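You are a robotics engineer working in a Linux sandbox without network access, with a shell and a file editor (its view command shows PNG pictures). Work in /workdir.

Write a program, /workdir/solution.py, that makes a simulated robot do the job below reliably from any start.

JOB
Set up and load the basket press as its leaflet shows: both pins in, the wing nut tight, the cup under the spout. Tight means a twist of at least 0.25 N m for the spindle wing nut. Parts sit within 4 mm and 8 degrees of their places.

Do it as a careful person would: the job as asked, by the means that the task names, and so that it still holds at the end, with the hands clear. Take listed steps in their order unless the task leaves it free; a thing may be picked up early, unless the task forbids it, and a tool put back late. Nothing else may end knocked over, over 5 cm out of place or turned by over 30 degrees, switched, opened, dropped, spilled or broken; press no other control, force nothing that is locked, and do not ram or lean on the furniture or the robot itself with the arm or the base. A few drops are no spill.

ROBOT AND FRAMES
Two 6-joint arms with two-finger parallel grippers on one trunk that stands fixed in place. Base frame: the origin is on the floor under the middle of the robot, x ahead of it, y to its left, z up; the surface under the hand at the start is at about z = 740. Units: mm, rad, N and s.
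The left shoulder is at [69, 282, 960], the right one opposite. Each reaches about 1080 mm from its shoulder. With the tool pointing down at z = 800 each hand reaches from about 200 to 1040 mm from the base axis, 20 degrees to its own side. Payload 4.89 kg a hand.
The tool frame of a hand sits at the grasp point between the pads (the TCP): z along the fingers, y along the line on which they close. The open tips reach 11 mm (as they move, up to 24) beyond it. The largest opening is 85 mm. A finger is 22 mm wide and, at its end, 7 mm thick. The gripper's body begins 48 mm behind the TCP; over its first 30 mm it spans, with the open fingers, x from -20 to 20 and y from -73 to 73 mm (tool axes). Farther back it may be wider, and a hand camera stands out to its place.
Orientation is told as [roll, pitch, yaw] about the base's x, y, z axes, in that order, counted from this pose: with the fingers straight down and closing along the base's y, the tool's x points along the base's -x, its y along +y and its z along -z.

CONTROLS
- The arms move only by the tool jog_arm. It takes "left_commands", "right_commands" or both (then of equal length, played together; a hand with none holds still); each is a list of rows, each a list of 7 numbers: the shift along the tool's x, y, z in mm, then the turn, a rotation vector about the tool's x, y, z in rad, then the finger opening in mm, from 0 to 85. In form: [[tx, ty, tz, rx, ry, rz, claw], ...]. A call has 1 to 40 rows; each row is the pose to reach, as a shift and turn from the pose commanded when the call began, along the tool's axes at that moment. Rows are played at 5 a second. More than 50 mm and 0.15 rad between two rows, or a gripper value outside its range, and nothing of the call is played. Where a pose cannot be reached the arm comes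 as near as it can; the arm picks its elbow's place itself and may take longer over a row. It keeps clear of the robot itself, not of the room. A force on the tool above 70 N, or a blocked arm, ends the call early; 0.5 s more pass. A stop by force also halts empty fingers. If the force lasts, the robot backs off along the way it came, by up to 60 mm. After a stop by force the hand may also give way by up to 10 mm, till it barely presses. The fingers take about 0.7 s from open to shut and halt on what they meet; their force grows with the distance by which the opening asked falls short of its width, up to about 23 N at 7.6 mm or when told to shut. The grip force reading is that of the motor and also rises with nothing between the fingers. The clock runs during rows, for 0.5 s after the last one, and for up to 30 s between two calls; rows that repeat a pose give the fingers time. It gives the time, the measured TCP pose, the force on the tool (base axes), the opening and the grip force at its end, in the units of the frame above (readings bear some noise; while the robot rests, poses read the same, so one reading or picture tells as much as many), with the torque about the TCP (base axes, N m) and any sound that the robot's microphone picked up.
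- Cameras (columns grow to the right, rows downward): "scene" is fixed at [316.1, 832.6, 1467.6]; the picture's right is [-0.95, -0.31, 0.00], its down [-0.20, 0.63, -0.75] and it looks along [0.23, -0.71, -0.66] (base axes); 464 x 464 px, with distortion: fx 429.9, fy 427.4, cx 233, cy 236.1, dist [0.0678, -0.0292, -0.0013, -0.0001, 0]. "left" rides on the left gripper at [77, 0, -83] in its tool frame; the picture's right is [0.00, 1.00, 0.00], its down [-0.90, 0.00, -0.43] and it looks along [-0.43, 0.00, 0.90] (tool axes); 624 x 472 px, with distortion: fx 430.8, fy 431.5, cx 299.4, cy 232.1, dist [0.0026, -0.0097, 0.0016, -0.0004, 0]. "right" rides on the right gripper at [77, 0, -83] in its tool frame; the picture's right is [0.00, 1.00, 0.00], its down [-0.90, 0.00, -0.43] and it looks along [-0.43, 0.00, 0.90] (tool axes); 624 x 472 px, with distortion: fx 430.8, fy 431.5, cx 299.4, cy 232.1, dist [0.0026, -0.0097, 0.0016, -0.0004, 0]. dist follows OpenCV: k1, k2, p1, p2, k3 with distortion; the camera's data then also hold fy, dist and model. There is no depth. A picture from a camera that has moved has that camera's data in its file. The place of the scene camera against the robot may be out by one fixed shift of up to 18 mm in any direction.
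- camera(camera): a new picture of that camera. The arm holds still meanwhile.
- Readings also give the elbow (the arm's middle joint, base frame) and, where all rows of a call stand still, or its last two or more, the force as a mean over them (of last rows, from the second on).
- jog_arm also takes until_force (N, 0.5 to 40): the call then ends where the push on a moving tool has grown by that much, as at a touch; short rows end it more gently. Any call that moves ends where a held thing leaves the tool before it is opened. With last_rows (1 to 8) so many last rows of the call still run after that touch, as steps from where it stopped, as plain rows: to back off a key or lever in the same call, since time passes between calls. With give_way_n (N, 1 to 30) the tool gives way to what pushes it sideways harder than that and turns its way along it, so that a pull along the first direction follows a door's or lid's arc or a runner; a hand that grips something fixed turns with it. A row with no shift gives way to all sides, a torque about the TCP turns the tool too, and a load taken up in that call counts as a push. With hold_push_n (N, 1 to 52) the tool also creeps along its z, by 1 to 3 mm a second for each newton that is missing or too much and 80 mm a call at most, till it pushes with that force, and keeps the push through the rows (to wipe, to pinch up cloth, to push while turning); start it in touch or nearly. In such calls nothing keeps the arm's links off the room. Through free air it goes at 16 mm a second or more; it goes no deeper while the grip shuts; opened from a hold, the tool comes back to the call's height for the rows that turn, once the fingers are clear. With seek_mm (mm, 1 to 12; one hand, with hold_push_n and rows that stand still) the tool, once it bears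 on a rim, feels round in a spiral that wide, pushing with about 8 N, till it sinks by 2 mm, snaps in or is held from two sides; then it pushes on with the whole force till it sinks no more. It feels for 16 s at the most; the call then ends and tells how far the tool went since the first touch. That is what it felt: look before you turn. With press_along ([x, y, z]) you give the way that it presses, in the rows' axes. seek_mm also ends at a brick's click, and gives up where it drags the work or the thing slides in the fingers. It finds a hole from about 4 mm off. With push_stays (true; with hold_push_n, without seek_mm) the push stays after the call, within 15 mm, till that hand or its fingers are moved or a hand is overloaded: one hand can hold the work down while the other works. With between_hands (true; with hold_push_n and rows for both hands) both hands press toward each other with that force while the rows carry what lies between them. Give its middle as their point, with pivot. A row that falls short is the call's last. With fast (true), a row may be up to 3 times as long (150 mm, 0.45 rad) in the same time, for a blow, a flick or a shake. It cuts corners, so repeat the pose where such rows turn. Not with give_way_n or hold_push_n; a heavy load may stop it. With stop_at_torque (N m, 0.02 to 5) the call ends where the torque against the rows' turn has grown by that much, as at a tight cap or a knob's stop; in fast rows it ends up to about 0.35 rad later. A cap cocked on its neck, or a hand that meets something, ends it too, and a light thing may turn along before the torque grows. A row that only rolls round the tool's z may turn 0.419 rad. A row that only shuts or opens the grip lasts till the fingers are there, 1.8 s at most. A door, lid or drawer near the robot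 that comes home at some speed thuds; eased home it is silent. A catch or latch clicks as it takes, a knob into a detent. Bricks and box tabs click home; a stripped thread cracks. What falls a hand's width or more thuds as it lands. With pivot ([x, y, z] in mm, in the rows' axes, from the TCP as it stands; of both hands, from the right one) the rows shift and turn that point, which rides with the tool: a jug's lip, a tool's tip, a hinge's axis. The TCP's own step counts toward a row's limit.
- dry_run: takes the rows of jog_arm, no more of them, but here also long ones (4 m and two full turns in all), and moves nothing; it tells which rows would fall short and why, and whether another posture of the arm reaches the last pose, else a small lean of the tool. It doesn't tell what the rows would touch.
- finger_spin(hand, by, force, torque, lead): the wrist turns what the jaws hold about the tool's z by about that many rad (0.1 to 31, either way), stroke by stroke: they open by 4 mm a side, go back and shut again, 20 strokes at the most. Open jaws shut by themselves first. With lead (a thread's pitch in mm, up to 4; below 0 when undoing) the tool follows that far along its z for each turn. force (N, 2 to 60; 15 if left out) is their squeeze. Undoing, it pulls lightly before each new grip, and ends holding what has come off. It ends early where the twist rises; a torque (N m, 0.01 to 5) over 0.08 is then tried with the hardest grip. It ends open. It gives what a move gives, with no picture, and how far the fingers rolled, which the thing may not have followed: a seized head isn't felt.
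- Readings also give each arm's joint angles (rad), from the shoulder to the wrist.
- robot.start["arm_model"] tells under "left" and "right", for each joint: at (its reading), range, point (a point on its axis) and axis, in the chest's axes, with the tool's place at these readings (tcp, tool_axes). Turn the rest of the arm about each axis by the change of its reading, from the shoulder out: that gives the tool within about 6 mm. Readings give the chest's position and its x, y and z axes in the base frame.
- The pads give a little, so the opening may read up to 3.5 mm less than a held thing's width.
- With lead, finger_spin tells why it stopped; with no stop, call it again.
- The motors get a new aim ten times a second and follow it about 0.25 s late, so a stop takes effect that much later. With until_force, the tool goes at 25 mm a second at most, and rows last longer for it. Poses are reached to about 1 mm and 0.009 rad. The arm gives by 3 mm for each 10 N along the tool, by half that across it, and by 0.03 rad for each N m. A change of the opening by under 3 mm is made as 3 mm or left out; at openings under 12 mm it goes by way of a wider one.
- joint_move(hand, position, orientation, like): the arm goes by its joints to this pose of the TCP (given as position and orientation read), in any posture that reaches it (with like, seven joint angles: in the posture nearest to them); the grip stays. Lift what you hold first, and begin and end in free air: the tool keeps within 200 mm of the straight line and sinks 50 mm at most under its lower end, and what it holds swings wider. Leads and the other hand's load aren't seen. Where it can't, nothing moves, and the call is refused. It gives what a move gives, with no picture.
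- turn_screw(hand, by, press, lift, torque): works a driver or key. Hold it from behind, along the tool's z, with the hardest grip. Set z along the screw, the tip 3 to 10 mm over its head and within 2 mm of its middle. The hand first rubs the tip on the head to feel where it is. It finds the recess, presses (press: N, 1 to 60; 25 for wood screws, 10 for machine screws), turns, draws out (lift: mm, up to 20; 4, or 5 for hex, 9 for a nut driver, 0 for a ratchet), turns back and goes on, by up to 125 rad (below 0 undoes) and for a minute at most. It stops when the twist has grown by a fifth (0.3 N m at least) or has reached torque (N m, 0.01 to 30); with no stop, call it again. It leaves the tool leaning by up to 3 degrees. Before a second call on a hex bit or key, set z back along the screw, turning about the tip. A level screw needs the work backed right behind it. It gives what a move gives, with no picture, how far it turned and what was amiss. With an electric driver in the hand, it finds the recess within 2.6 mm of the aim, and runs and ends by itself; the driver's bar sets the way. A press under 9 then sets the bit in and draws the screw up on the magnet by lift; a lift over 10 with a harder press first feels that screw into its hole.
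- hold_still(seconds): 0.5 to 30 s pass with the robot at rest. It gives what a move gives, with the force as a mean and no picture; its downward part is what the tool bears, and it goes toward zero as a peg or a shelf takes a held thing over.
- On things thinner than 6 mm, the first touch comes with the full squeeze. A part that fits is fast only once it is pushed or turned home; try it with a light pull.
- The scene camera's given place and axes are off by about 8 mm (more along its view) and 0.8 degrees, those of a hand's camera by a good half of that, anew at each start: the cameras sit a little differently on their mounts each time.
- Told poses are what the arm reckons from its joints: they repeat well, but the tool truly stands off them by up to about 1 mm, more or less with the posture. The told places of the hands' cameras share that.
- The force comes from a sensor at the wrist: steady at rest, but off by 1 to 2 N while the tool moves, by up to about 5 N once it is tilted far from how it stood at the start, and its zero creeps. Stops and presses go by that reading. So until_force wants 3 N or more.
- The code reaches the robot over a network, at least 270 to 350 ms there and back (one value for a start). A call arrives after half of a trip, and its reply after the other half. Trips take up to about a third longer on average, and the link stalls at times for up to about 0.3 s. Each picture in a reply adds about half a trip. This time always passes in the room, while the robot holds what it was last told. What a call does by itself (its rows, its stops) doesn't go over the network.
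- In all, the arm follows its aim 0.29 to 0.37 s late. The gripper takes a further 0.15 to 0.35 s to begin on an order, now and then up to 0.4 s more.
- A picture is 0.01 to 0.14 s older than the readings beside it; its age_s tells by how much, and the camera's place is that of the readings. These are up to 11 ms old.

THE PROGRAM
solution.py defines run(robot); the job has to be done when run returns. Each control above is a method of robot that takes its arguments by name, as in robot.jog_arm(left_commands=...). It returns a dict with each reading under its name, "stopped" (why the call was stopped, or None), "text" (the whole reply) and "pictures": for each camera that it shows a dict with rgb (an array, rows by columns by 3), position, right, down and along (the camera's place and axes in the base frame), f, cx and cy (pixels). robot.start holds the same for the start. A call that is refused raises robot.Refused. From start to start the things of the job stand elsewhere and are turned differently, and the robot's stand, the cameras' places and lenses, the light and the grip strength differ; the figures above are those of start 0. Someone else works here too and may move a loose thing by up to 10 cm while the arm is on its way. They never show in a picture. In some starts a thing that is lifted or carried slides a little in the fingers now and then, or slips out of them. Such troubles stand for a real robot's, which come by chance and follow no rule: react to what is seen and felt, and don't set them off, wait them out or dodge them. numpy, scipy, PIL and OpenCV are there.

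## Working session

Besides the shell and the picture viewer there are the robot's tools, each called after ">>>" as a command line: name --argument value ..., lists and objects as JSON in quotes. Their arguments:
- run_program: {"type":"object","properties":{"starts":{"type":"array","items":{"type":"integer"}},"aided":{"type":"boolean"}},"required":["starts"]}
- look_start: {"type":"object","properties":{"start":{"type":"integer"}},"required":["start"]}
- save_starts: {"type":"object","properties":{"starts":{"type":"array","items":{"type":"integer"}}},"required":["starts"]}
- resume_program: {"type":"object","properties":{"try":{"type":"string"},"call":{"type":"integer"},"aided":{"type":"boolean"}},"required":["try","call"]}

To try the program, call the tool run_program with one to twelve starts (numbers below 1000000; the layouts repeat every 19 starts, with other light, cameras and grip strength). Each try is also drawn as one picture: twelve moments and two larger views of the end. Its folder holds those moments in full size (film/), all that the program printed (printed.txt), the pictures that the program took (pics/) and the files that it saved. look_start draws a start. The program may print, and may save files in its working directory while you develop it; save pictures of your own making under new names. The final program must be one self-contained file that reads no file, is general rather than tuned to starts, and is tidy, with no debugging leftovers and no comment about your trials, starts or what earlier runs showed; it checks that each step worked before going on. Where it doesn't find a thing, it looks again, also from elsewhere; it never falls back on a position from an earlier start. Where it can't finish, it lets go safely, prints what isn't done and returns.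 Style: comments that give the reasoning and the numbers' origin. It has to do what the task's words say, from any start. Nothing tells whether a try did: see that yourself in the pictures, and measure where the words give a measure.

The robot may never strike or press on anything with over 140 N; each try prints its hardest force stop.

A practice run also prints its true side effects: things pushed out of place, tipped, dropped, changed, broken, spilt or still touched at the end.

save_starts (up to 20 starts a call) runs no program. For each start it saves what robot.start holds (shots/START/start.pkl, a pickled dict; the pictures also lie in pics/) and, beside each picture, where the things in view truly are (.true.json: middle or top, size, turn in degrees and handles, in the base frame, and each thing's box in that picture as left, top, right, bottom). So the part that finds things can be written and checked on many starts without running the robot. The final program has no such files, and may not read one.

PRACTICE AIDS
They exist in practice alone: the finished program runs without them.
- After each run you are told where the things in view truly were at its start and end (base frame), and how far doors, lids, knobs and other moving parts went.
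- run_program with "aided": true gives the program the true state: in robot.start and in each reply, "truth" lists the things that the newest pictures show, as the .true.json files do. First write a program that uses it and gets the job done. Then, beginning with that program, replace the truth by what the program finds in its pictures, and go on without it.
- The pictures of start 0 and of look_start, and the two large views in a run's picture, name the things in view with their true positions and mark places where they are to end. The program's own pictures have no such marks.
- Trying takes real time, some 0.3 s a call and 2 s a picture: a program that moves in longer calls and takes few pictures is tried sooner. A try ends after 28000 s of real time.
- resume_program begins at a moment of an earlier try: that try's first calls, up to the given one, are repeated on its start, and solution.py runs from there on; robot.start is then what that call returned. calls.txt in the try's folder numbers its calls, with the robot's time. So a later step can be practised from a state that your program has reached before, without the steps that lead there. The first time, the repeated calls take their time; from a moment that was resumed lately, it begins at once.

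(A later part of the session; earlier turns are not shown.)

```bash
cd /workdir; wc -l src/*.py; ls dev; cat src/j_bench.py
```

```text
   103 src/a_geom.py
   150 src/b_shape.py
    68 src/c_kit.py
   260 src/d_vision.py
   258 src/e_find.py
   175 src/f_hunt.py
   128 src/g_body.py
   333 src/h_arm.py
   412 src/i_plan.py
   217 src/j_bench.py
   539 src/k_job.py
  2643 total
L.py
alltruth.pkl
b1.py
b2.py
b3.py
bagfit.py
bagfit2.py
bagset.py
build.py
c1.py
c2.py
c3.py
c4.py
c5.py
cal0.pkl
cal1.pkl
calls.py
cases.py
drops.py
e1.py
e2.py
e3.py
ed.py
ends.py
f1.py
f2.py
fake.py
found.pkl
grip.py
leant.py
lib0.py
log.pkl
log0.pkl
log1.pkl
map.py
meas.py
meas2.py
meas3.py
mem.py
montage.py
n1.py
pack.py
pins.py
pinset.py
replay.py
shapes_try.py
slips.py
surv
survey.py
t1.py
t10.py
t11.py
t12.py
t13.py
t14.py
t15.py
t2.py
t3.py
t4.py
t5.py
t6.py
t7.py
t8.py
t9.py
tk.py
tr.py
vis0.py
wrap.py
x_bag.py
x_drop.py
x_drops.py
x_inject.py
x_nudge.py
x_nut.py
x_nut2.py
# --------------------------------------------------------------------------------------
# Knowing the table: a survey with both hand cameras, and a fresh look before each grasp.
# --------------------------------------------------------------------------------------
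AREA = np.array([(170, -700), (1200, 700)])  # all that the arms can reach of the table
SURROUNDS = AREA + ((0, -300), (100, 300))  # an easel that stands here may still reach into that
STOCK = {SILVER_HALF: 1, BLACK_HALF: 1, MASH_BAG: 2, HALF_MOON: 2, THRUST_PLATE: 1, WING_NUT: 1,
         MUST_CUP: 1, BASKET_PIN: 2, PIN_HOLDER: 1, PRESS_BLOCK: 2}
SEEN = 0.3  # the least support of a fit to a part that is looked at closely


class Bench:
    """The two arms, and what they know of the table."""

    def __init__(self, robot):
        self.world = World(TABLE)
        self.arms = [Arm(robot, side, self.world) for side in ("left", "right")]
        self.arms[0].other, self.arms[1].other = self.arms[::-1]
        self.old_views, self.old_poses = [], {}  # the survey's views, and where they show each part

    def park(self, arm):
        if not arm.held and gap(arm.tool, arm.aside)[0] > 20:
            arm.travel(arm.aside, WIDE)

    def visit(self, arm, T):
        """The view from a tool pose, in a list that is empty if the arm cannot get there."""
        try:
            self.park(arm.other)
            arm.travel(T, WIDE)
        except Trouble:
            return []
        return [arm.look()]

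    def sweep_table(self, shift=0.0):
        """Views of the whole table from above; the hand turns between them, for the calibration."""
        views = []
        for arm in self.arms:
            for x, y, heading, slant in ((400, 450, 0.2, 0), (420, 130, -0.9, 0), (670, 110, 0.6, 0.1), (950, 120, -0.5, 0.5),
                                         (900, 450, 0.1, 0.4), (640, 520, 1.2, 0.2)):
                target = (x + shift, arm.outward * (y - shift), self.world.table)
                views += self.visit(arm, arm.aimed(target, 490, arm.outward * heading + shift / 100, slant))
        return views

    def look_round(self, arm, target, distance, count, slants=(-0.5, -0.15, 0.2, 0.55), start=None, screens=()):
        """Views of a point from as different sides as the arm can reach, beginning near the pose start.

        They look past the easels, and past the (shape, pose) pairs in screens.
        """
        def apart(A, B):
            return np.dot(gap(A @ arm.mount, B @ arm.mount), (1, 60))

        start = arm.tool if start is None else start
        screens = [*screens, *self.world.easels()]
        options = [arm.aimed(target, distance, heading, slant)
                   for heading in np.arange(12) * np.pi / 6 for slant in slants]
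        options = [T for T in options if arm.room(T, WIDE) > 20 and not any(
            shape.hides(apply(inv(U), [target]), (inv(U) @ T @ arm.mount)[:3, 3])[0] for shape, U in screens)]
        views, visited = [], []
        while options and len(views) < count:
            ranks = [-min(apart(T, U) for U in visited) if visited else apart(T, start) for T in options]
            visited.append(options.pop(int(np.argmin(ranks))))
            views += self.visit(arm, visited[-1])
        return views

    def look_at(self, target, distance, count, screens=()):
        """Views of a point by the nearer arm, and by the other one as far as they are too few."""
        views = []
        for arm in sorted(self.arms, key=lambda arm: np.linalg.norm(target - arm.kinematics.base)):
            views += self.look_round(arm, target, distance, count - len(views), screens=screens)
        return views

    def survey(self):
        """Find the press, set the cameras right on it, then find the easels and the parts."""
        world, views = self.world, []
        for shift in (0, 90, -70):
            views += self.sweep_table(shift)
            if not views:
                continue
            learn_wood(views, world.table)
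            guesses = Chart(views, *AREA, world.table).matches(THE_PRESS, THE_PRESS.rests[0])[:1]
            if guesses:
                press = fit(PRESS, guesses[0], views, (5, 5, 0.01, 1e-5, 1e-5, 0.04))[0]
                press, support = calibrate(press, views, (6, 3, 1.5))
                if support > 0.5:
                    break
        else:
            raise Trouble("the press was not found")
        world.press = Thing(PRESS, press)
        world.things = [world.press]
        while len(world.things) < 5:
            T = Chart(views, *SURROUNDS, world.table, world.bulk([world.press])).easel()
            if T is None:
                break
            world.things.append(Thing(EASEL, T, margin=3.0))
        with self.wary():
            for arm in self.arms[::-1]:  # only close views tell a camera's shift from its turn
                views += self.look_round(arm, apply(press, (-30, 0, 70)), 235, 5)
        world.press.pose = calibrate(press, views, (4, 2, 1, 0))[0]
        world.table = world.press.pose[2, 3]
        chart = Chart(views, *AREA, world.table, world.easels())
        for kind in STOCK:
            finds = chart.find(kind, world.bulk(), kind.rests[:1])[:STOCK[kind]]
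            world.things += [Thing(kind.shape, T, kind) for quality, T in finds if quality > kind.bar]
        world.floor_plan = FloorPlan(Chart(views, *SURROUNDS, world.table, world.easels()), world.things)
        with self.wary():
            self.track_down(views)
        self.old_views, self.old_poses = views, {thing: thing.pose for thing in world.things if thing.kind}

    @contextlib.contextmanager
    def wary(self):
        """Keep the arms over the tallest loose part, as long as it is unsure what lies where."""
        self.world.unseen = HALF_HEIGHT + 10
        try:
            yield
        finally:
            self.world.unseen = 0.0

    def missing(self, kind):
        return STOCK[kind] - sum(thing.kind is kind for thing in self.world.things)

    def examine(self, kind, lead, views, bar):
        """Add the part that close views show near a pose, however it lies, if there is one."""
        world, point = self.world, apply(lead, kind.shape.middle)
        if close := self.look_at(point, 200 + kind.shape.radius, 3, world.bulk()):
            views = [view for view in views if view.shows(point[None], world.easels())[0]][:5]
            quality, T = Hunt(kind, views + close, world.table, world.bulk()).identify(lead, close)
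            if quality > bar and (kind is not BASKET_PIN or shows_brass(T, close)):
                world.things.append(Thing(kind.shape, T, kind))

    def track_down(self, views):
        """Look closely at what has the outline of a missing part that lies on the table."""
        world = self.world
        chart = Chart(views, *AREA, world.table, world.bulk())  # it may lie where most views are blocked
        for kind in filter(self.missing, STOCK):
            for quality, T in chart.find(kind, world.bulk(), kind.rests, 6)[:3]:
                if self.missing(kind) and quality > 0.5 * kind.bar:
                    self.examine(kind, T, [], 0.9 * kind.bar)

    def revisit(self, olds):
        """Take some of the survey's views again; returns pairs of the new and the old one."""
        return [(view, old) for old in sorted(olds, key=self.old_views.index) for arm in self.arms if arm.lens is old.lens
                for view in self.visit(arm, old.pose @ inv(arm.mount @ arm.lens.offset))]

    def take_stock(self, pairs, least):
        """See whether the loose things are still there, and look closely at what is new since the survey."""
        world, views = self.world, [view for view, old in pairs]
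        for thing in [thing for thing in world.things if thing.kind and not thing.place]:
            if sum(view.shows(thing.middle[None], world.bulk([thing]))[0] for view in views) > 1:
                try:
                    self.see_again(thing, views)
                except Lost:
                    world.things.remove(thing)
        gone = [(thing.shape, T) for thing, T in self.old_poses.items()
                if thing not in world.things or gap(thing.pose, T)[0] > 5]
        for view, old in pairs:
            view.news = changes(view, old, world.table, gone)
        for kind in filter(self.missing, STOCK):
            for lead in itertools.islice(Hunt(kind, views, world.table, world.bulk()).leads(least), 4):
                self.examine(kind, lead, views, 0.75 * kind.bar)  # what is new is hardly a look-alike
                if not self.missing(kind):
                    break

    def review(self, point):
        """Look round a point, where something may have been moved or have fallen, and if need be everywhere."""
        round_it = np.vstack([ring(radius, self.world.table) for radius in (40, 150)]) + point * (1, 1, 0)
        olds = sorted(self.old_views, key=lambda old: -old.shows(round_it, self.world.easels()).sum())
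        pairs = []
        with self.wary():
            for some, least in ((olds[:5], 0.2), (olds[5:], 0.12)):  # faint leads wait till all is seen
                pairs += self.revisit(some)
                self.take_stock(pairs, least)
                if not any(map(self.missing, STOCK)):
                    return
            if pairs:
                self.track_down([view for view, old in pairs])

    def search(self, kind):
        """Look over the whole table from new places for a loose part of a kind."""
        for shift in (60, -50):
            with self.wary():
                if views := self.sweep_table(shift):
                    self.track_down(views)
            if any(thing.kind is kind and not thing.place for thing in self.world.things):
                return
        raise Stuck(f"a {kind.name} was not found")

    def see_again(self, thing, views):
        """Fit a loose thing anew."""
        kind, world = thing.kind, self.world
        axes, spread = flat(*thing.middle, yaw_of(thing.pose @ inv(kind.rest))), (3, 3, 0.1, 1e-5, 1e-5, 0.08)
        # Only two views tell how a fallen part leans, and whether a pin lies with one end raised.
        if len(views) > 1 and not kind.upright(thing.pose):
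            spread = (3, 3, 1, 0.06, 0.06, 0.1)
        elif len(views) > 1 and kind is BASKET_PIN:
            spread = (3, 3, 1, 1e-5, 0.08, 0.1)
        T, support = fit(thing.shape, thing.pose, views, spread, world.bulk([thing]), axes)
        if support * kind.likeness([T], views, [view.open_pixels() for view in views])[0] ** 0.15 < SEEN:
            raise Lost(thing, f"the {kind.name} is not where it had been")
        thing.pose = shifted(T, max(0.0, world.table - apply(T, thing.shape.points)[:, 2].min()) * UP)

    def see_press(self, views):
        """The press as these views have it: this takes out what the arm is off by in this posture."""
        press = self.world.press
        T, support = fit(PRESS, press.pose, views, (0.4, 0.4, 0.2, 1e-5, 1e-5, 0.001), self.world.bulk([press]))
        return T if support > 0.4 else press.pose

    def free_spots(self, thing, rest):
        """Poses on bare table, clear of all else, in which a thing can be laid down; near ones first."""
        world, centred = self.world, shifted(rest, -apply(rest, thing.shape.middle) * (1, 1, 0))
        reach = np.linalg.norm(apply(centred, thing.shape.corners)[:, :2], axis=1).max()
        places = world.floor_plan.places[::10, ::10].reshape(-1, 3)
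        places = places[world.floor_plan.bare_room(places) > max(reach, 40)]  # the fingers need room as well
        middle = np.array([520, 0, world.table])  # both arms reach well here
        order = np.argsort(np.linalg.norm(places - middle, axis=1) + 0.3 * np.linalg.norm(places - thing.middle, axis=1))
        clear = (place for place in places[order] if world.clearance(np.array([(*place + 20 * UP, reach)]), [thing]) > 35)
        return [flat(*place, yaw) @ centred for place in itertools.islice(clear, 12) for yaw in np.arange(8) * np.pi / 4]
```

```bash
cd /workdir; cat src/k_job.py
```

```text
# --------------------------------------------------------------------------------------
# The job: take each part, bring it to its place, and see that it sits there.
# --------------------------------------------------------------------------------------
class Wrench:
    """A hand that works the nut from straight above, holding its hub between the wings."""
    PITCH = 2.0
    CLEAR = 68.0  # this opening passes round the wings
    TWIST = 0.6  # N m: the 0.25 that is asked for, and twice the reading's chatter on top

    def __init__(self, arm, nut):
        self.arm, self.nut, self.hold = arm, nut, GRASPS[WING_NUT][0].tool
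        self.level, self.roll = NUT_LEVEL, 0.0  # the nut's height, and the wrist's last joint
        # The highest level from which the hand can come; far out, the elbow gets straight below the usual hover.
        self.top = max(filter(self.has_room, NUT_LEVEL + np.arange(HOVER, 20, -10)), default=None)

    def tool_at(self, level, roll):
        arm = self.arm
        for turn in (0, np.pi):
            joints = arm.kinematics.solve(arm.world.press.pose @ flat(z=level, yaw=turn) @ self.hold)
            if joints is not None:
                return arm.kinematics.tool(np.r_[joints[:5], -arm.outward * roll])
        raise Trouble("the wing nut is out of reach")

    def has_room(self, top):
        """Whether the hand can turn freely on the nut, and at a level above it."""
        try:
            return all(self.arm.room(self.tool_at(height, roll), self.CLEAR, [self.nut]) > 1
                       for height in (top, NUT_LEVEL) for roll in np.arange(-1.6, 2.9, 0.4))
        except Trouble:
            return False

    def rolled(self, end):
        """Rolls from the present one to end; a row that only rolls may take 0.419 rad."""
        return np.linspace(self.roll, end, int(abs(end - self.roll) / 0.4) + 2)[1:]

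    def stroke(self):
        """Up to half a turn with the nut; tells whether the twist rose."""
        def level(roll):
            return max(self.level - (roll - self.roll) * self.PITCH / (2 * np.pi), NUT_LEVEL)

        arm = self.arm
        arm.grip(0)
        stopped = arm.send([self.tool_at(level(roll), roll) for roll in self.rolled(np.pi / 2)], stop_at_torque=0.12)
        reached = -arm.outward * arm.joints[5] if stopped else np.pi / 2
        self.level, self.roll = level(reached), reached
        return bool(stopped)

    def pull_tight(self):
        """Turn on in small steps, each held still for a steady reading; tells whether it got tight.

        The hub slips in the pads till the wings bear on the fingers, some 0.45 rad on.
        """
        arm, twists = self.arm, [0.0]
        while self.roll < 2.85 and min(twists[-2:]) < self.TWIST:
            self.roll += 0.05 if twists[-1] > self.TWIST / 2 else 0.1
            arm.send([self.tool_at(self.level, self.roll)] * 4)
            twists.append(arm.torque[2])
        arm.grip(WIDE)
        arm.send([arm.aim] * 3)
        return min(twists[-2:]) - arm.torque[2] > 0.8 * self.TWIST

    def screw_down(self, seen):
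        """Work the nut from where it is seen, in the press's frame; tells whether it got tight."""
        arm, press = self.arm, self.arm.world.press.pose
        self.level = max(seen[2, 3], NUT_LEVEL)
        self.roll = wrap(yaw_of(inv(self.tool_at(self.level, 0)) @ press @ seen @ self.hold), np.pi)
        arm.line(self.tool_at(min(self.level + 40, self.top), self.roll), opening=self.CLEAR)
        tight = False
        if not arm.line(self.tool_at(self.level, self.roll), step=5, until_force=6):
            for _ in range(int(2 * (self.level - NUT_LEVEL) / self.PITCH) + 5):
                if self.stroke():
                    tight = self.pull_tight()
                    break
                arm.grip(self.CLEAR)
                arm.send([self.tool_at(self.level, roll) for roll in self.rolled(-np.pi / 2)])
                self.roll = -np.pi / 2
        arm.line(self.tool_at(self.top, self.roll), step=12)
        self.nut.pose = press @ flat(z=self.level)
        return tight


class Job(Bench):
    def __init__(self, robot):
        super().__init__(robot)
        self.places = leaflet()
        self.homes = {}  # where the easels stood that have been slid aside

    # ---- taking and laying down
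    def choose(self, place):
        """The move that brings a thing to a place or nearer to it: (method, thing, details)."""
        loose = [thing for thing in self.world.things if thing.kind is place.kind and thing.place in (None, place)]
        if not loose:
            self.search(place.kind)
            return self.choose(place)
        plans = [Plans(self.arms, thing, place, self.free_spots(thing, thing.kind.rest))
                 for thing in [thing for thing in loose if thing.place] or loose]
        least, move = np.inf, None
        for way, method, bound in ((Plans.direct, self.bring, 5), (Plans.way_round, self.move_over, np.inf),
                                   (Plans.hand_over, self.pass_over, np.inf), (Plans.drag, self.drag, np.inf),
                                   (Plans.make_way, self.make_way, np.inf)):
            for plan in plans:
                cost, details = way(plan)
                if cost < least:
                    least, move = cost, (method, plan.thing, details)
            if least < bound:
                return move
        raise Surprise(plans[0].thing.middle, f"no grasp was found for the {place.kind.name}")

    def approach(self, arm, thing, tool):
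        """Hover behind a tool pose, and see where the thing truly lies."""
        hover, views = tool @ flat(z=-HOVER), []
        if thing.kind is BASKET_PIN or slant_of(hover @ arm.mount) > 0.7 or not thing.kind.upright(thing.pose):
            views = self.look_round(arm, thing.middle, 190, 1, (-0.15, 0.2), hover)
        self.park(arm.other)
        arm.travel(hover, WIDE)
        views.append(arm.look())
        if thing.place:
            self.measure(thing.place, views)
        else:
            self.see_again(thing, views)

    def close_on(self, arm, thing, grasp):
        """From behind a grasp, go in and close the fingers."""
        tool = thing.pose @ grasp.tool
        arm.line(tool @ flat(z=-50), step=12, opening=grasp.opening)
        if arm.line(tool, step=5, until_force=6) and gap(arm.tool, tool)[0] > 2.5:
            arm.line(tool @ flat(z=-HOVER))
            raise Surprise(thing.middle, f"the fingers met something on the way to the {thing.kind.name}")
        arm.grip(0)
        if not grasp.width - 5 < arm.opening < grasp.width + 4:
            arm.grip(grasp.opening)
            arm.line(tool @ flat(z=-HOVER))
            raise Surprise(thing.middle, f"the {thing.kind.name} is not between the pads")
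        arm.held, arm.hold, arm.grasp = thing, inv(arm.tool) @ thing.pose, grasp

    def take(self, arm, thing, grasp):
        """Look at a thing once more, grasp it and lift it."""
        self.world.failed.append(grasp)
        self.approach(arm, thing, thing.pose @ grasp.tool)
        if taking_cost(arm, thing, grasp) == np.inf:
            raise Trouble(f"the {thing.kind.name} needs another grasp")
        self.close_on(arm, thing, grasp)
        self.world.failed.pop()
        height = 90
        if thing.place:
            height = max(height, self.world.table + thing.place.above - thing.pose[2, 3])
            arm.line(shifted(arm.aim, self.world.press.pose[:3, :3] @ thing.place.entry + UP), step=3)
            thing.place.thing = thing.place = None
        arm.rise(3, 8, 16, *np.linspace(28, height, int(height / 17)))
        self.see_hold(arm)

    def see_hold(self, arm):
        """Take a picture and fit the held thing in it; returns the view.

        Its distance from the camera hardly shows and is kept as it was. If it is seen to have
        slid or swung between the pads, it has gone the way that its weight pulls it.
        """
        thing, view = arm.held, arm.look()
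        pads = arm.tool @ flat(z=tip_reach(arm.opening) - 8)
        sight = unit(pads[:3, 3] - view.eye)

        def fitted(way, spread):
            x, _, z = way @ pads[:3, :3]
            return fit(thing.shape, thing.pose, [view], spread, axes=pads @ pose(turn=(0, np.arctan2(x, z), 0)))

        still = fitted(sight, (0.8, 0.8, 0.05, 0.015, 0.03, 0.02))
        slid = fitted(-UP, (0.6, 0.8, 6, 0.03, 0.25, 0.05))
        shown = abs((apply(slid[0], thing.shape.middle) - thing.middle) @ np.cross(sight, pads[:3, 1]))
        changed = shown > 1.8 and slid[1] > still[1] - 0.03 or gap(slid[0], still[0])[1] > 0.05 and slid[1] > still[1] + 0.08
        T, support = slid if changed or still[1] < SEEN else still
        if support < SEEN:
            raise Trouble(f"the {thing.kind.name} does not lie in the fingers as it should")
        arm.hold, thing.pose = inv(arm.tool) @ T, T
        return view

    def best_target(self, arm, targets, place=None):
        """The target to which the held thing is best brought, as it lies in the fingers now."""
        grasp = copy.copy(arm.grasp)
        grasp.tool = inv(arm.hold)
        with self.world.lenient(2.0):
            target = cheapest((0.002 * rank, T, functools.partial(giving_cost, arm, arm.held, grasp, T, place))
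                              for rank, T in enumerate(targets))[1]
        if target is None:
            raise Trouble(f"the {arm.held.kind.name} cannot be set down as it is held")
        return target

    def touch_down(self, arm, tool, force=4):
        """Lower the held thing till it stands; returns how much higher than planned that was."""
        arm.line(shifted(tool, -4 * UP), step=2, until_force=force)
        return arm.tool[2, 3] - tool[2, 3]

    def let_go(self, arm, height=60):
        arm.held = None
        arm.grip(arm.grasp.release)
        arm.rise(4, 10, *np.linspace(20, height, int(height / 25) + 1))

    def lay_down(self, arm, target):
        """Set the held thing down on the table."""
        thing = arm.held
        self.park(arm.other)
        arm.travel(shifted(target, 80 * UP) @ inv(arm.hold))
        with contextlib.suppress(Trouble):  # if it cannot be seen, the touch tells the height
            self.see_hold(arm)
        if not arm.line(shifted(target, 12 * UP) @ inv(arm.hold), step=5, until_force=6):
            self.touch_down(arm, target @ inv(arm.hold))
        self.let_go(arm)
        thing.pose = target

    def put_aside(self, arm):
        """Stand the held thing on bare table, or else lay it down there as the hand has it."""
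        thing = arm.held
        try:
            target = self.best_target(arm, self.free_spots(thing, thing.kind.rest))
        except Trouble:
            rest = TOOL_DOWN @ arm.hold
            lowest = min(apply(rest, thing.shape.corners)[:, 2].min(), -tip_reach(arm.opening) - 2)
            self.lay_down(arm, self.best_target(arm, self.free_spots(thing, shifted(rest, -lowest * UP))))
            raise Lost(thing, f"the {thing.kind.name} could not be stood upright") from None
        self.lay_down(arm, target)

    # ---- moves that make a thing easier to take
    def move_over(self, thing, arm, grasp, spot):
        self.take(arm, thing, grasp)
        self.lay_down(arm, self.best_target(arm, [spot]))

    def pass_over(self, thing, giver, first, second, meeting):
        """Take a fallen thing, and pass it to the other hand, which stands it on the table."""
        taker = giver.other
        self.take(giver, thing, first)
        giver.travel(meeting @ inv(giver.hold))
        with contextlib.suppress(Trouble):  # the second camera gives another chance
            self.see_hold(giver)
        taker.travel(thing.pose @ second.tool @ flat(z=-HOVER), WIDE)
        T, support = fit(thing.shape, thing.pose, [giver.look(), taker.look()], (2, 2, 2, 0.05, 0.05, 0.05))
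        if support < SEEN:
            raise Trouble(f"the {thing.kind.name} is not seen between the hands")
        giver.hold, thing.pose = inv(giver.tool) @ T, T
        self.close_on(taker, thing, second)
        giver.held = None
        giver.grip(first.opening)
        giver.line(giver.aim @ flat(z=-60), step=10)
        self.put_aside(taker)

    def slide(self, arm, thing, tool, motion):
        """From above, put the shut fingertips on a thing and slide it through a level motion.

        Pressing with 6 N, their rubber holds better than the thing's underside does.
        """
        arm.travel(shifted(tool, 70 * UP), 0)
        if arm.line(shifted(tool, -5 * UP), step=4, until_force=4) and arm.tool[2, 3] < tool[2, 3] + 8:
            start, end = arm.aim, motion @ arm.aim
            rows = steps(start, end, max(0.7, gap(start, end)[0] / 30))
            arm.send([start] * 3 + rows + rows[-1:] * 3, hold_push_n=6, press_along=arm.downward())
            thing.pose = shifted(motion @ thing.pose, (arm.tool - end)[:3, 3] * (1, 1, 0))
        arm.rise(3, 8, 20, 45, 70)

    def drag(self, thing, arm, touch, motion):
        self.approach(arm, thing, thing.pose @ touch)
        self.slide(arm, thing, thing.pose @ touch, motion)
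        if not thing.kind.upright(thing.pose):  # it may lie quite otherwise now
            self.world.things.remove(thing)
        self.review(thing.middle)

    def slide_easel(self, easel, goal):
        """Pinch an easel's top edge and slide it to a pose, then see where it stands."""
        hold = easel_hold(self.arms, easel, goal)
        if hold is None:
            raise Trouble("the easel is out of reach")
        (arm, grasp), start = hold, easel.pose
        self.park(arm.other)
        arm.travel(start @ grasp.tool @ flat(z=-55), grasp.opening)
        if not arm.line(start @ grasp.tool, step=5, until_force=6):
            arm.grip(0)
            if arm.line(shifted(goal @ grasp.tool, 2 * UP), step=4, until_force=6):  # a loose one needs 1 N
                self.world.failed.append(easel)
            arm.grip(grasp.opening)
            foot = arm.tool @ inv(EASEL_REST @ grasp.tool)
            easel.pose = flat(*foot[:2, 3], self.world.table, yaw_of(foot)) @ EASEL_REST
        arm.line(arm.aim @ flat(z=-HOVER), step=10)
        views = self.look_round(arm, apply(easel.pose, (151, 275, 0)), 280, 2)
        easel.pose = max((fit(EASEL, T, views, (5, 5, 0.01, 1e-5, 1e-5, 0.04)) for T in (easel.pose, start)),
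                         key=lambda pair: pair[1])[0]

    def make_way(self, thing, easel, goal):
        print(f"An easel keeps the arms from the {thing.kind.name}; it is slid aside till the job is over.")
        self.homes.setdefault(easel, easel.pose)
        self.slide_easel(easel, goal)

    # ---- setting in
    def set_in(self, arm, place, target):
        """Bring the held thing to its place and let go of it there; returns the tool's pose there."""
        world, thing = self.world, arm.held
        targets = sorted((world.press.pose @ variant for variant in place.variants), key=lambda T: gap(T, target)[1])
        variant = inv(world.press.pose) @ self.best_target(arm, targets, place)

        def tool_at(press, height, entry=1):
            T = release_pose(world, place, press @ shifted(variant, entry * place.entry), arm.hold, arm.grasp.width)
            return shifted(T, height * UP) @ inv(arm.hold)

        def line_up(height):
            views = [self.see_hold(arm)]
            press = self.see_press(views)
            if place.kind is BASKET_PIN:
                if gap(arm.hold, inv(arm.grasp.tool))[1] > 0.15:  # one camera no longer tells where its point is
                    raise Trouble("the pin has swung in the fingers")
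                for half in self.places[:2]:
                    with contextlib.suppress(Lost):
                        self.measure(half, views)
            self.best_target(arm, [world.press.pose @ variant], place)
            arm.line(tool_at(press, height), step=10)
            return press

        bottom = apply(tool_at(world.press.pose, 0) @ arm.hold, thing.shape.points)[:, 2].min() - world.table
        above, near = place.above - bottom, max(0.0, place.mouth + 6 - bottom)
        arm.travel(tool_at(world.press.pose, above))
        for _ in range(3):
            try:
                if not arm.line(tool_at(line_up(above), near), step=5, until_force=6):
                    press = line_up(near)
                    if self.seat(arm, place, tool_at(press, 0), tool_at(press, 0, 0)):
                        break
            except Trouble:
                if arm.held:
                    arm.line(shifted(arm.aim, (tool_at(world.press.pose, above) - arm.aim)[2, 3] * UP), step=15)
                raise
            deep = thing.pose[2, 3] < world.table + RIM - 3
            arm.line(shifted(arm.aim, (tool_at(world.press.pose, 0) - arm.aim)[:3, 3] * (1, 1, 0) + 2 * UP), step=3)
            arm.line(tool_at(world.press.pose, above), step=15)
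            if place.drop:  # stopped at the rim it has met the wall, and farther down its twin
                variant = variant @ flat(x=1.0 if deep else -0.8)
        else:
            raise Surprise(world.press.middle, f"the {place.name} does not go into its place")
        if place.thread:
            self.start_thread(arm)
        tool, thing.place, place.thing = arm.aim, place, thing
        self.let_go(arm, max(60, world.table + place.above + 22 - arm.tool[2, 3]))
        if not place.thread:
            thing.pose = world.press.pose @ variant
        return tool

    def seat(self, arm, place, beside, tool):
        """The last few mm; tells whether the held thing got to its place."""
        if place.drop:
            return not arm.line(tool, step=3, until_force=5)
        if place.entry.any():
            if arm.line(shifted(beside, 4 * UP), step=2, until_force=5):
                return False
            arm.line(shifted(tool, 4 * UP), step=2, until_force=5)
            tool = shifted(tool, (arm.aim - tool)[:3, 3] * (1, 1, 0))
        if place.kind is BASKET_PIN:
            return self.thread_pin(arm, tool)
        return self.touch_down(arm, tool, 7 if place.mouth == SPINDLE_TOP else 4) < 3

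    def thread_pin(self, arm, tool):
        """Lower the held pin through both lugs into the post; tells whether it went in.

        The point goes into each lug's hole where that is seen, and draws the lug along to the next.
        """
        post, path = (tool @ arm.hold)[:3, 3], []
        for half, depths in ((self.places[1], (-4, 6)), (self.places[0], (6, 13.5))):
            holes = apply(half.thing.pose, [(0, -POST_Y, 0), (0, POST_Y, 0)])
            aside = min((holes - post) * (1, 1, 0), key=np.linalg.norm)
            path += [shifted(tool, aside + (PIN_SHAFT - depth) * UP) for depth in depths]
        path = [arm.aim, *path, shifted(tool, (PIN_SHAFT - 13.5) * UP), shifted(tool, -8 * UP)]
        rows = [T for A, B in zip(path, path[1:]) for T in steps(A, B, 1.5)]
        # The post begins 15 mm down. A pin that is 5 mm into it finds the rest of its way alone;
        # one that meets nothing at all has missed the lugs.
        return bool(arm.send(rows, until_force=7)) and arm.tool[2, 3] - tool[2, 3] < PIN_SHAFT - 20

    def measure(self, place, views):
        """Fit the part in a place against the press; returns its pose in the press's frame."""
        world, thing = self.world, place.thing
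        press = self.see_press(views)
        guesses = [thing.pose]
        if place.thread:  # the nut's wings may point anywhere
            guesses = [thing.pose @ flat(yaw=turn) for turn in np.arange(10) * np.pi / 10]
        if place.drop:  # it has fallen anyhow, and shadows in the basket can pass for its outline
            guesses = [thing.pose @ flat(x, yaw=turn) for x in (-1.5, 1.5) for turn in (-0.05, 0, 0.05)]
        close, wide = (max((fit(thing.shape, T, views, spread, world.bulk([thing])) for T in guesses),
                           key=lambda pair: pair[1])
                       for spread in ((1.5, 1.5, 0.5, 0.005, 0.005, 0.04), (4, 4, 4, 0.08, 0.08, 0.15)))
        T, support = wide if wide[1] > close[1] + (0.2 if place.drop else 0.05) else close
        if support < SEEN or place.kind is BASKET_PIN and not shows_brass(T, views):
            raise Lost(thing, f"the {place.name} is not seen in its place")
        thing.pose = world.press.pose @ inv(press) @ T
        return inv(press) @ T

    def sits(self, place, views):
        """Whether a part sits well in its place; a doubt is settled by views from other sides."""
        # The job allows 4 mm and 0.14 rad. The halves have to be closer, for the lugs to meet.
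        limits = (2.5, 0.03) if place.kind in HALVES else (4.0, 0.12) if place.drop else (3.0, 0.1)
        with contextlib.suppress(Lost):
            if np.less(place.error(self.measure(place, views)), limits).all():
                return True
        views = views + self.look_at(place.thing.middle, 230, 2)
        return np.less(place.error(self.measure(place, views)), limits).all()

    # ---- the wing nut
    def start_thread(self, arm):
        """Turn the held nut onto the first thread under a light push, so that it stays."""
        axis = self.world.press.pose
        turns = [axis @ flat(yaw=-turn) @ inv(axis) @ arm.aim for turn in np.linspace(0, FIRST_TURN, 12)[1:]]
        arm.send(turns, hold_push_n=4, press_along=arm.downward())

    def tighten(self, place):
        """Run the nut down and pull it tight; returns views of it."""
        nut = place.thing
        wrenches = [Wrench(arm, nut) for arm in sorted(self.arms, key=lambda arm: gap(arm.tool, nut.pose)[0])]
        wrench = max((wrench for wrench in wrenches if wrench.top), key=lambda wrench: wrench.top, default=None)
        if wrench is None:
            raise Stuck("there is no room to turn the wing nut")
        tight = False
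        for _ in range(4):
            views = self.visit(wrench.arm, wrench.tool_at(wrench.top, 0))
            if tight:
                return views
            seen = self.measure(place, views)
            if np.hypot(*seen[:2, 3]) > 3.5 or tilt_of(seen) > 0.12:
                raise Trouble("the wing nut is not square on the spindle")
            tight = wrench.screw_down(seen)
        raise Stuck("the wing nut does not come tight")

    # ---- the bags and the boards, which have to be dropped
    def aim_beside_twin(self, place, again):
        """Aim a bag or board 1 mm clear of the spindle, and 3 mm clear of its twin as that lies."""
        outward, turn = 1.0, 0.0
        for twin in self.places:
            if twin.kind is place.kind and twin.thing and twin is not place:
                if again:  # the twin may be what was in the way
                    with contextlib.suppress(Lost):
                        self.measure(twin, self.look_at(twin.thing.middle, 230, 2))
                        self.settle(twin)
                off = inv(self.world.press.pose @ twin.pose) @ twin.thing.pose
                # Right in their places the two leave 2 mm between them, and 3.4 mm to the wall.
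                outward, turn = np.clip(1 - off[0, 3], 1, 2), np.clip(yaw_of(off), -0.06, 0.06)
        place.variants = [place.pose @ flat(x=12, yaw=turn) @ flat(x=outward - 12)]

    def settle(self, place):
        """Slide and turn a dropped part to within about half of what the job allows."""
        thing, goal = place.thing, self.world.press.pose @ place.pose
        for _ in range(3):
            miss, turn = (apply(goal, thing.shape.middle) - thing.middle) * (1, 1, 0), yaw_of(inv(thing.pose) @ goal)
            if np.linalg.norm(miss) < 2.2 and abs(turn) < 0.08:
                return
            # The arm and the rubber give by 1.5 mm before it moves.
            motion = shifted(about(thing.middle, turn * UP), miss + 1.5 * unit(miss))
            # 30 mm from the spindle, there is room for the hand over the tips.
            spot = apply(goal, (30, 0, thing.shape.corners[:, 2].max())) - miss / 2
            touch = cheapest((strain(arm, T) + 2 * slant_of(T), (arm, T), functools.partial(touching_cost, arm, thing, T, [motion]))
                             for T in fingertips([spot]) for arm in self.arms)[1]
            if touch is None:
                return
            arm, tool = touch
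            self.park(arm.other)
            start = thing.pose
            self.slide(arm, thing, tool, motion)
            thing.pose = between(start, thing.pose, 0.5)  # it may have followed or not
            place.done = self.sits(place, self.look_round(arm, thing.middle, 230, 1, (-0.2, 0.2)))

    # ---- the whole
    def bring(self, thing, arm, grasp, target, place):
        self.take(arm, thing, grasp)
        if place.kind is HALF_MOON:  # held off its middle, a board lands 1 mm toward the fingers
            place.variants = [T @ flat(y=-np.sign(grasp.tool[1, 3])) for T in place.variants]
        self.world.failed.append(grasp)
        tool = self.set_in(arm, place, target)
        self.world.failed.pop()
        if not place.thread:
            views = self.visit(arm, tool @ flat(z=-HOVER - 20)) or self.look_at(thing.middle, 230, 1)
            place.done = self.sits(place, views)

    def attempt(self, place, again):
        """One try at a step of the leaflet; tells whether the step is over."""
        stays = place.drop or place.thread  # such a part cannot be taken out again
        for thing in self.world.things:
            loose = thing.kind is place.kind and not (thing.place or place.thing)
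            if loose and np.less(place.error(inv(self.world.press.pose) @ thing.pose), (20, 0.5)).all():
                thing.place, place.thing = place, thing  # it has fallen into its place
                place.done = self.sits(place, self.look_at(thing.middle, 230, 2)) and not place.thread
        if not (place.done or stays and place.thing):
            if place.drop:
                self.aim_beside_twin(place, again)
            method, thing, details = self.choose(place)
            method(thing, *details)
        if place.drop and place.thing:
            self.settle(place)
        if place.thread and place.thing:
            place.done = self.sits(place, self.tighten(place))
        return place.done or stays and place.thing

    def fill(self, place):
        """Do a step of the leaflet, and try it anew as long as something goes amiss."""
        doubts = []  # points round which the table may have changed
        self.world.failed.clear()
        for tries in range(14):
            try:
                for arm in self.arms:
                    if arm.held:
                        self.put_aside(arm)
                while doubts:
                    self.review(doubts.pop())
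                if self.attempt(place, tries > 0):
                    return
            except Trouble as trouble:
                print(f"{place.name}: {trouble}")
                if isinstance(trouble, Surprise):
                    doubts.append(trouble.point)
                if isinstance(trouble, Lost):
                    self.world.things.remove(trouble.thing)
                    if trouble.thing.place:
                        trouble.thing.place.thing, trouble.thing.place.done = None, False
        raise Stuck(f"the {place.name} did not get into its place")

    def withdraw(self):
        """Set down what is still held, put the easels back, and take both hands away."""
        for arm in self.arms:
            with contextlib.suppress(Trouble):
                if arm.held:
                    self.put_aside(arm)
        for easel, home in 3 * list(self.homes.items()):
            with contextlib.suppress(Trouble):
                if gap(easel.pose, home)[0] > 12 and not any(arm.held for arm in self.arms):
                    self.slide_easel(easel, home)
        for arm in self.arms:
            with contextlib.suppress(Trouble):
                self.park(arm)


def run(robot):
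    job = Job(robot)
    try:
        job.survey()
        for place in job.places:
            job.fill(place)
    except (Stuck, Trouble, robot.Refused) as reason:
        print(f"Stopped: {reason}")
    job.withdraw()
    undone = [place.name for place in job.places if not place.done]
    print("Not done: " + ", ".join(undone) if undone else "The press is set up and loaded.")
```

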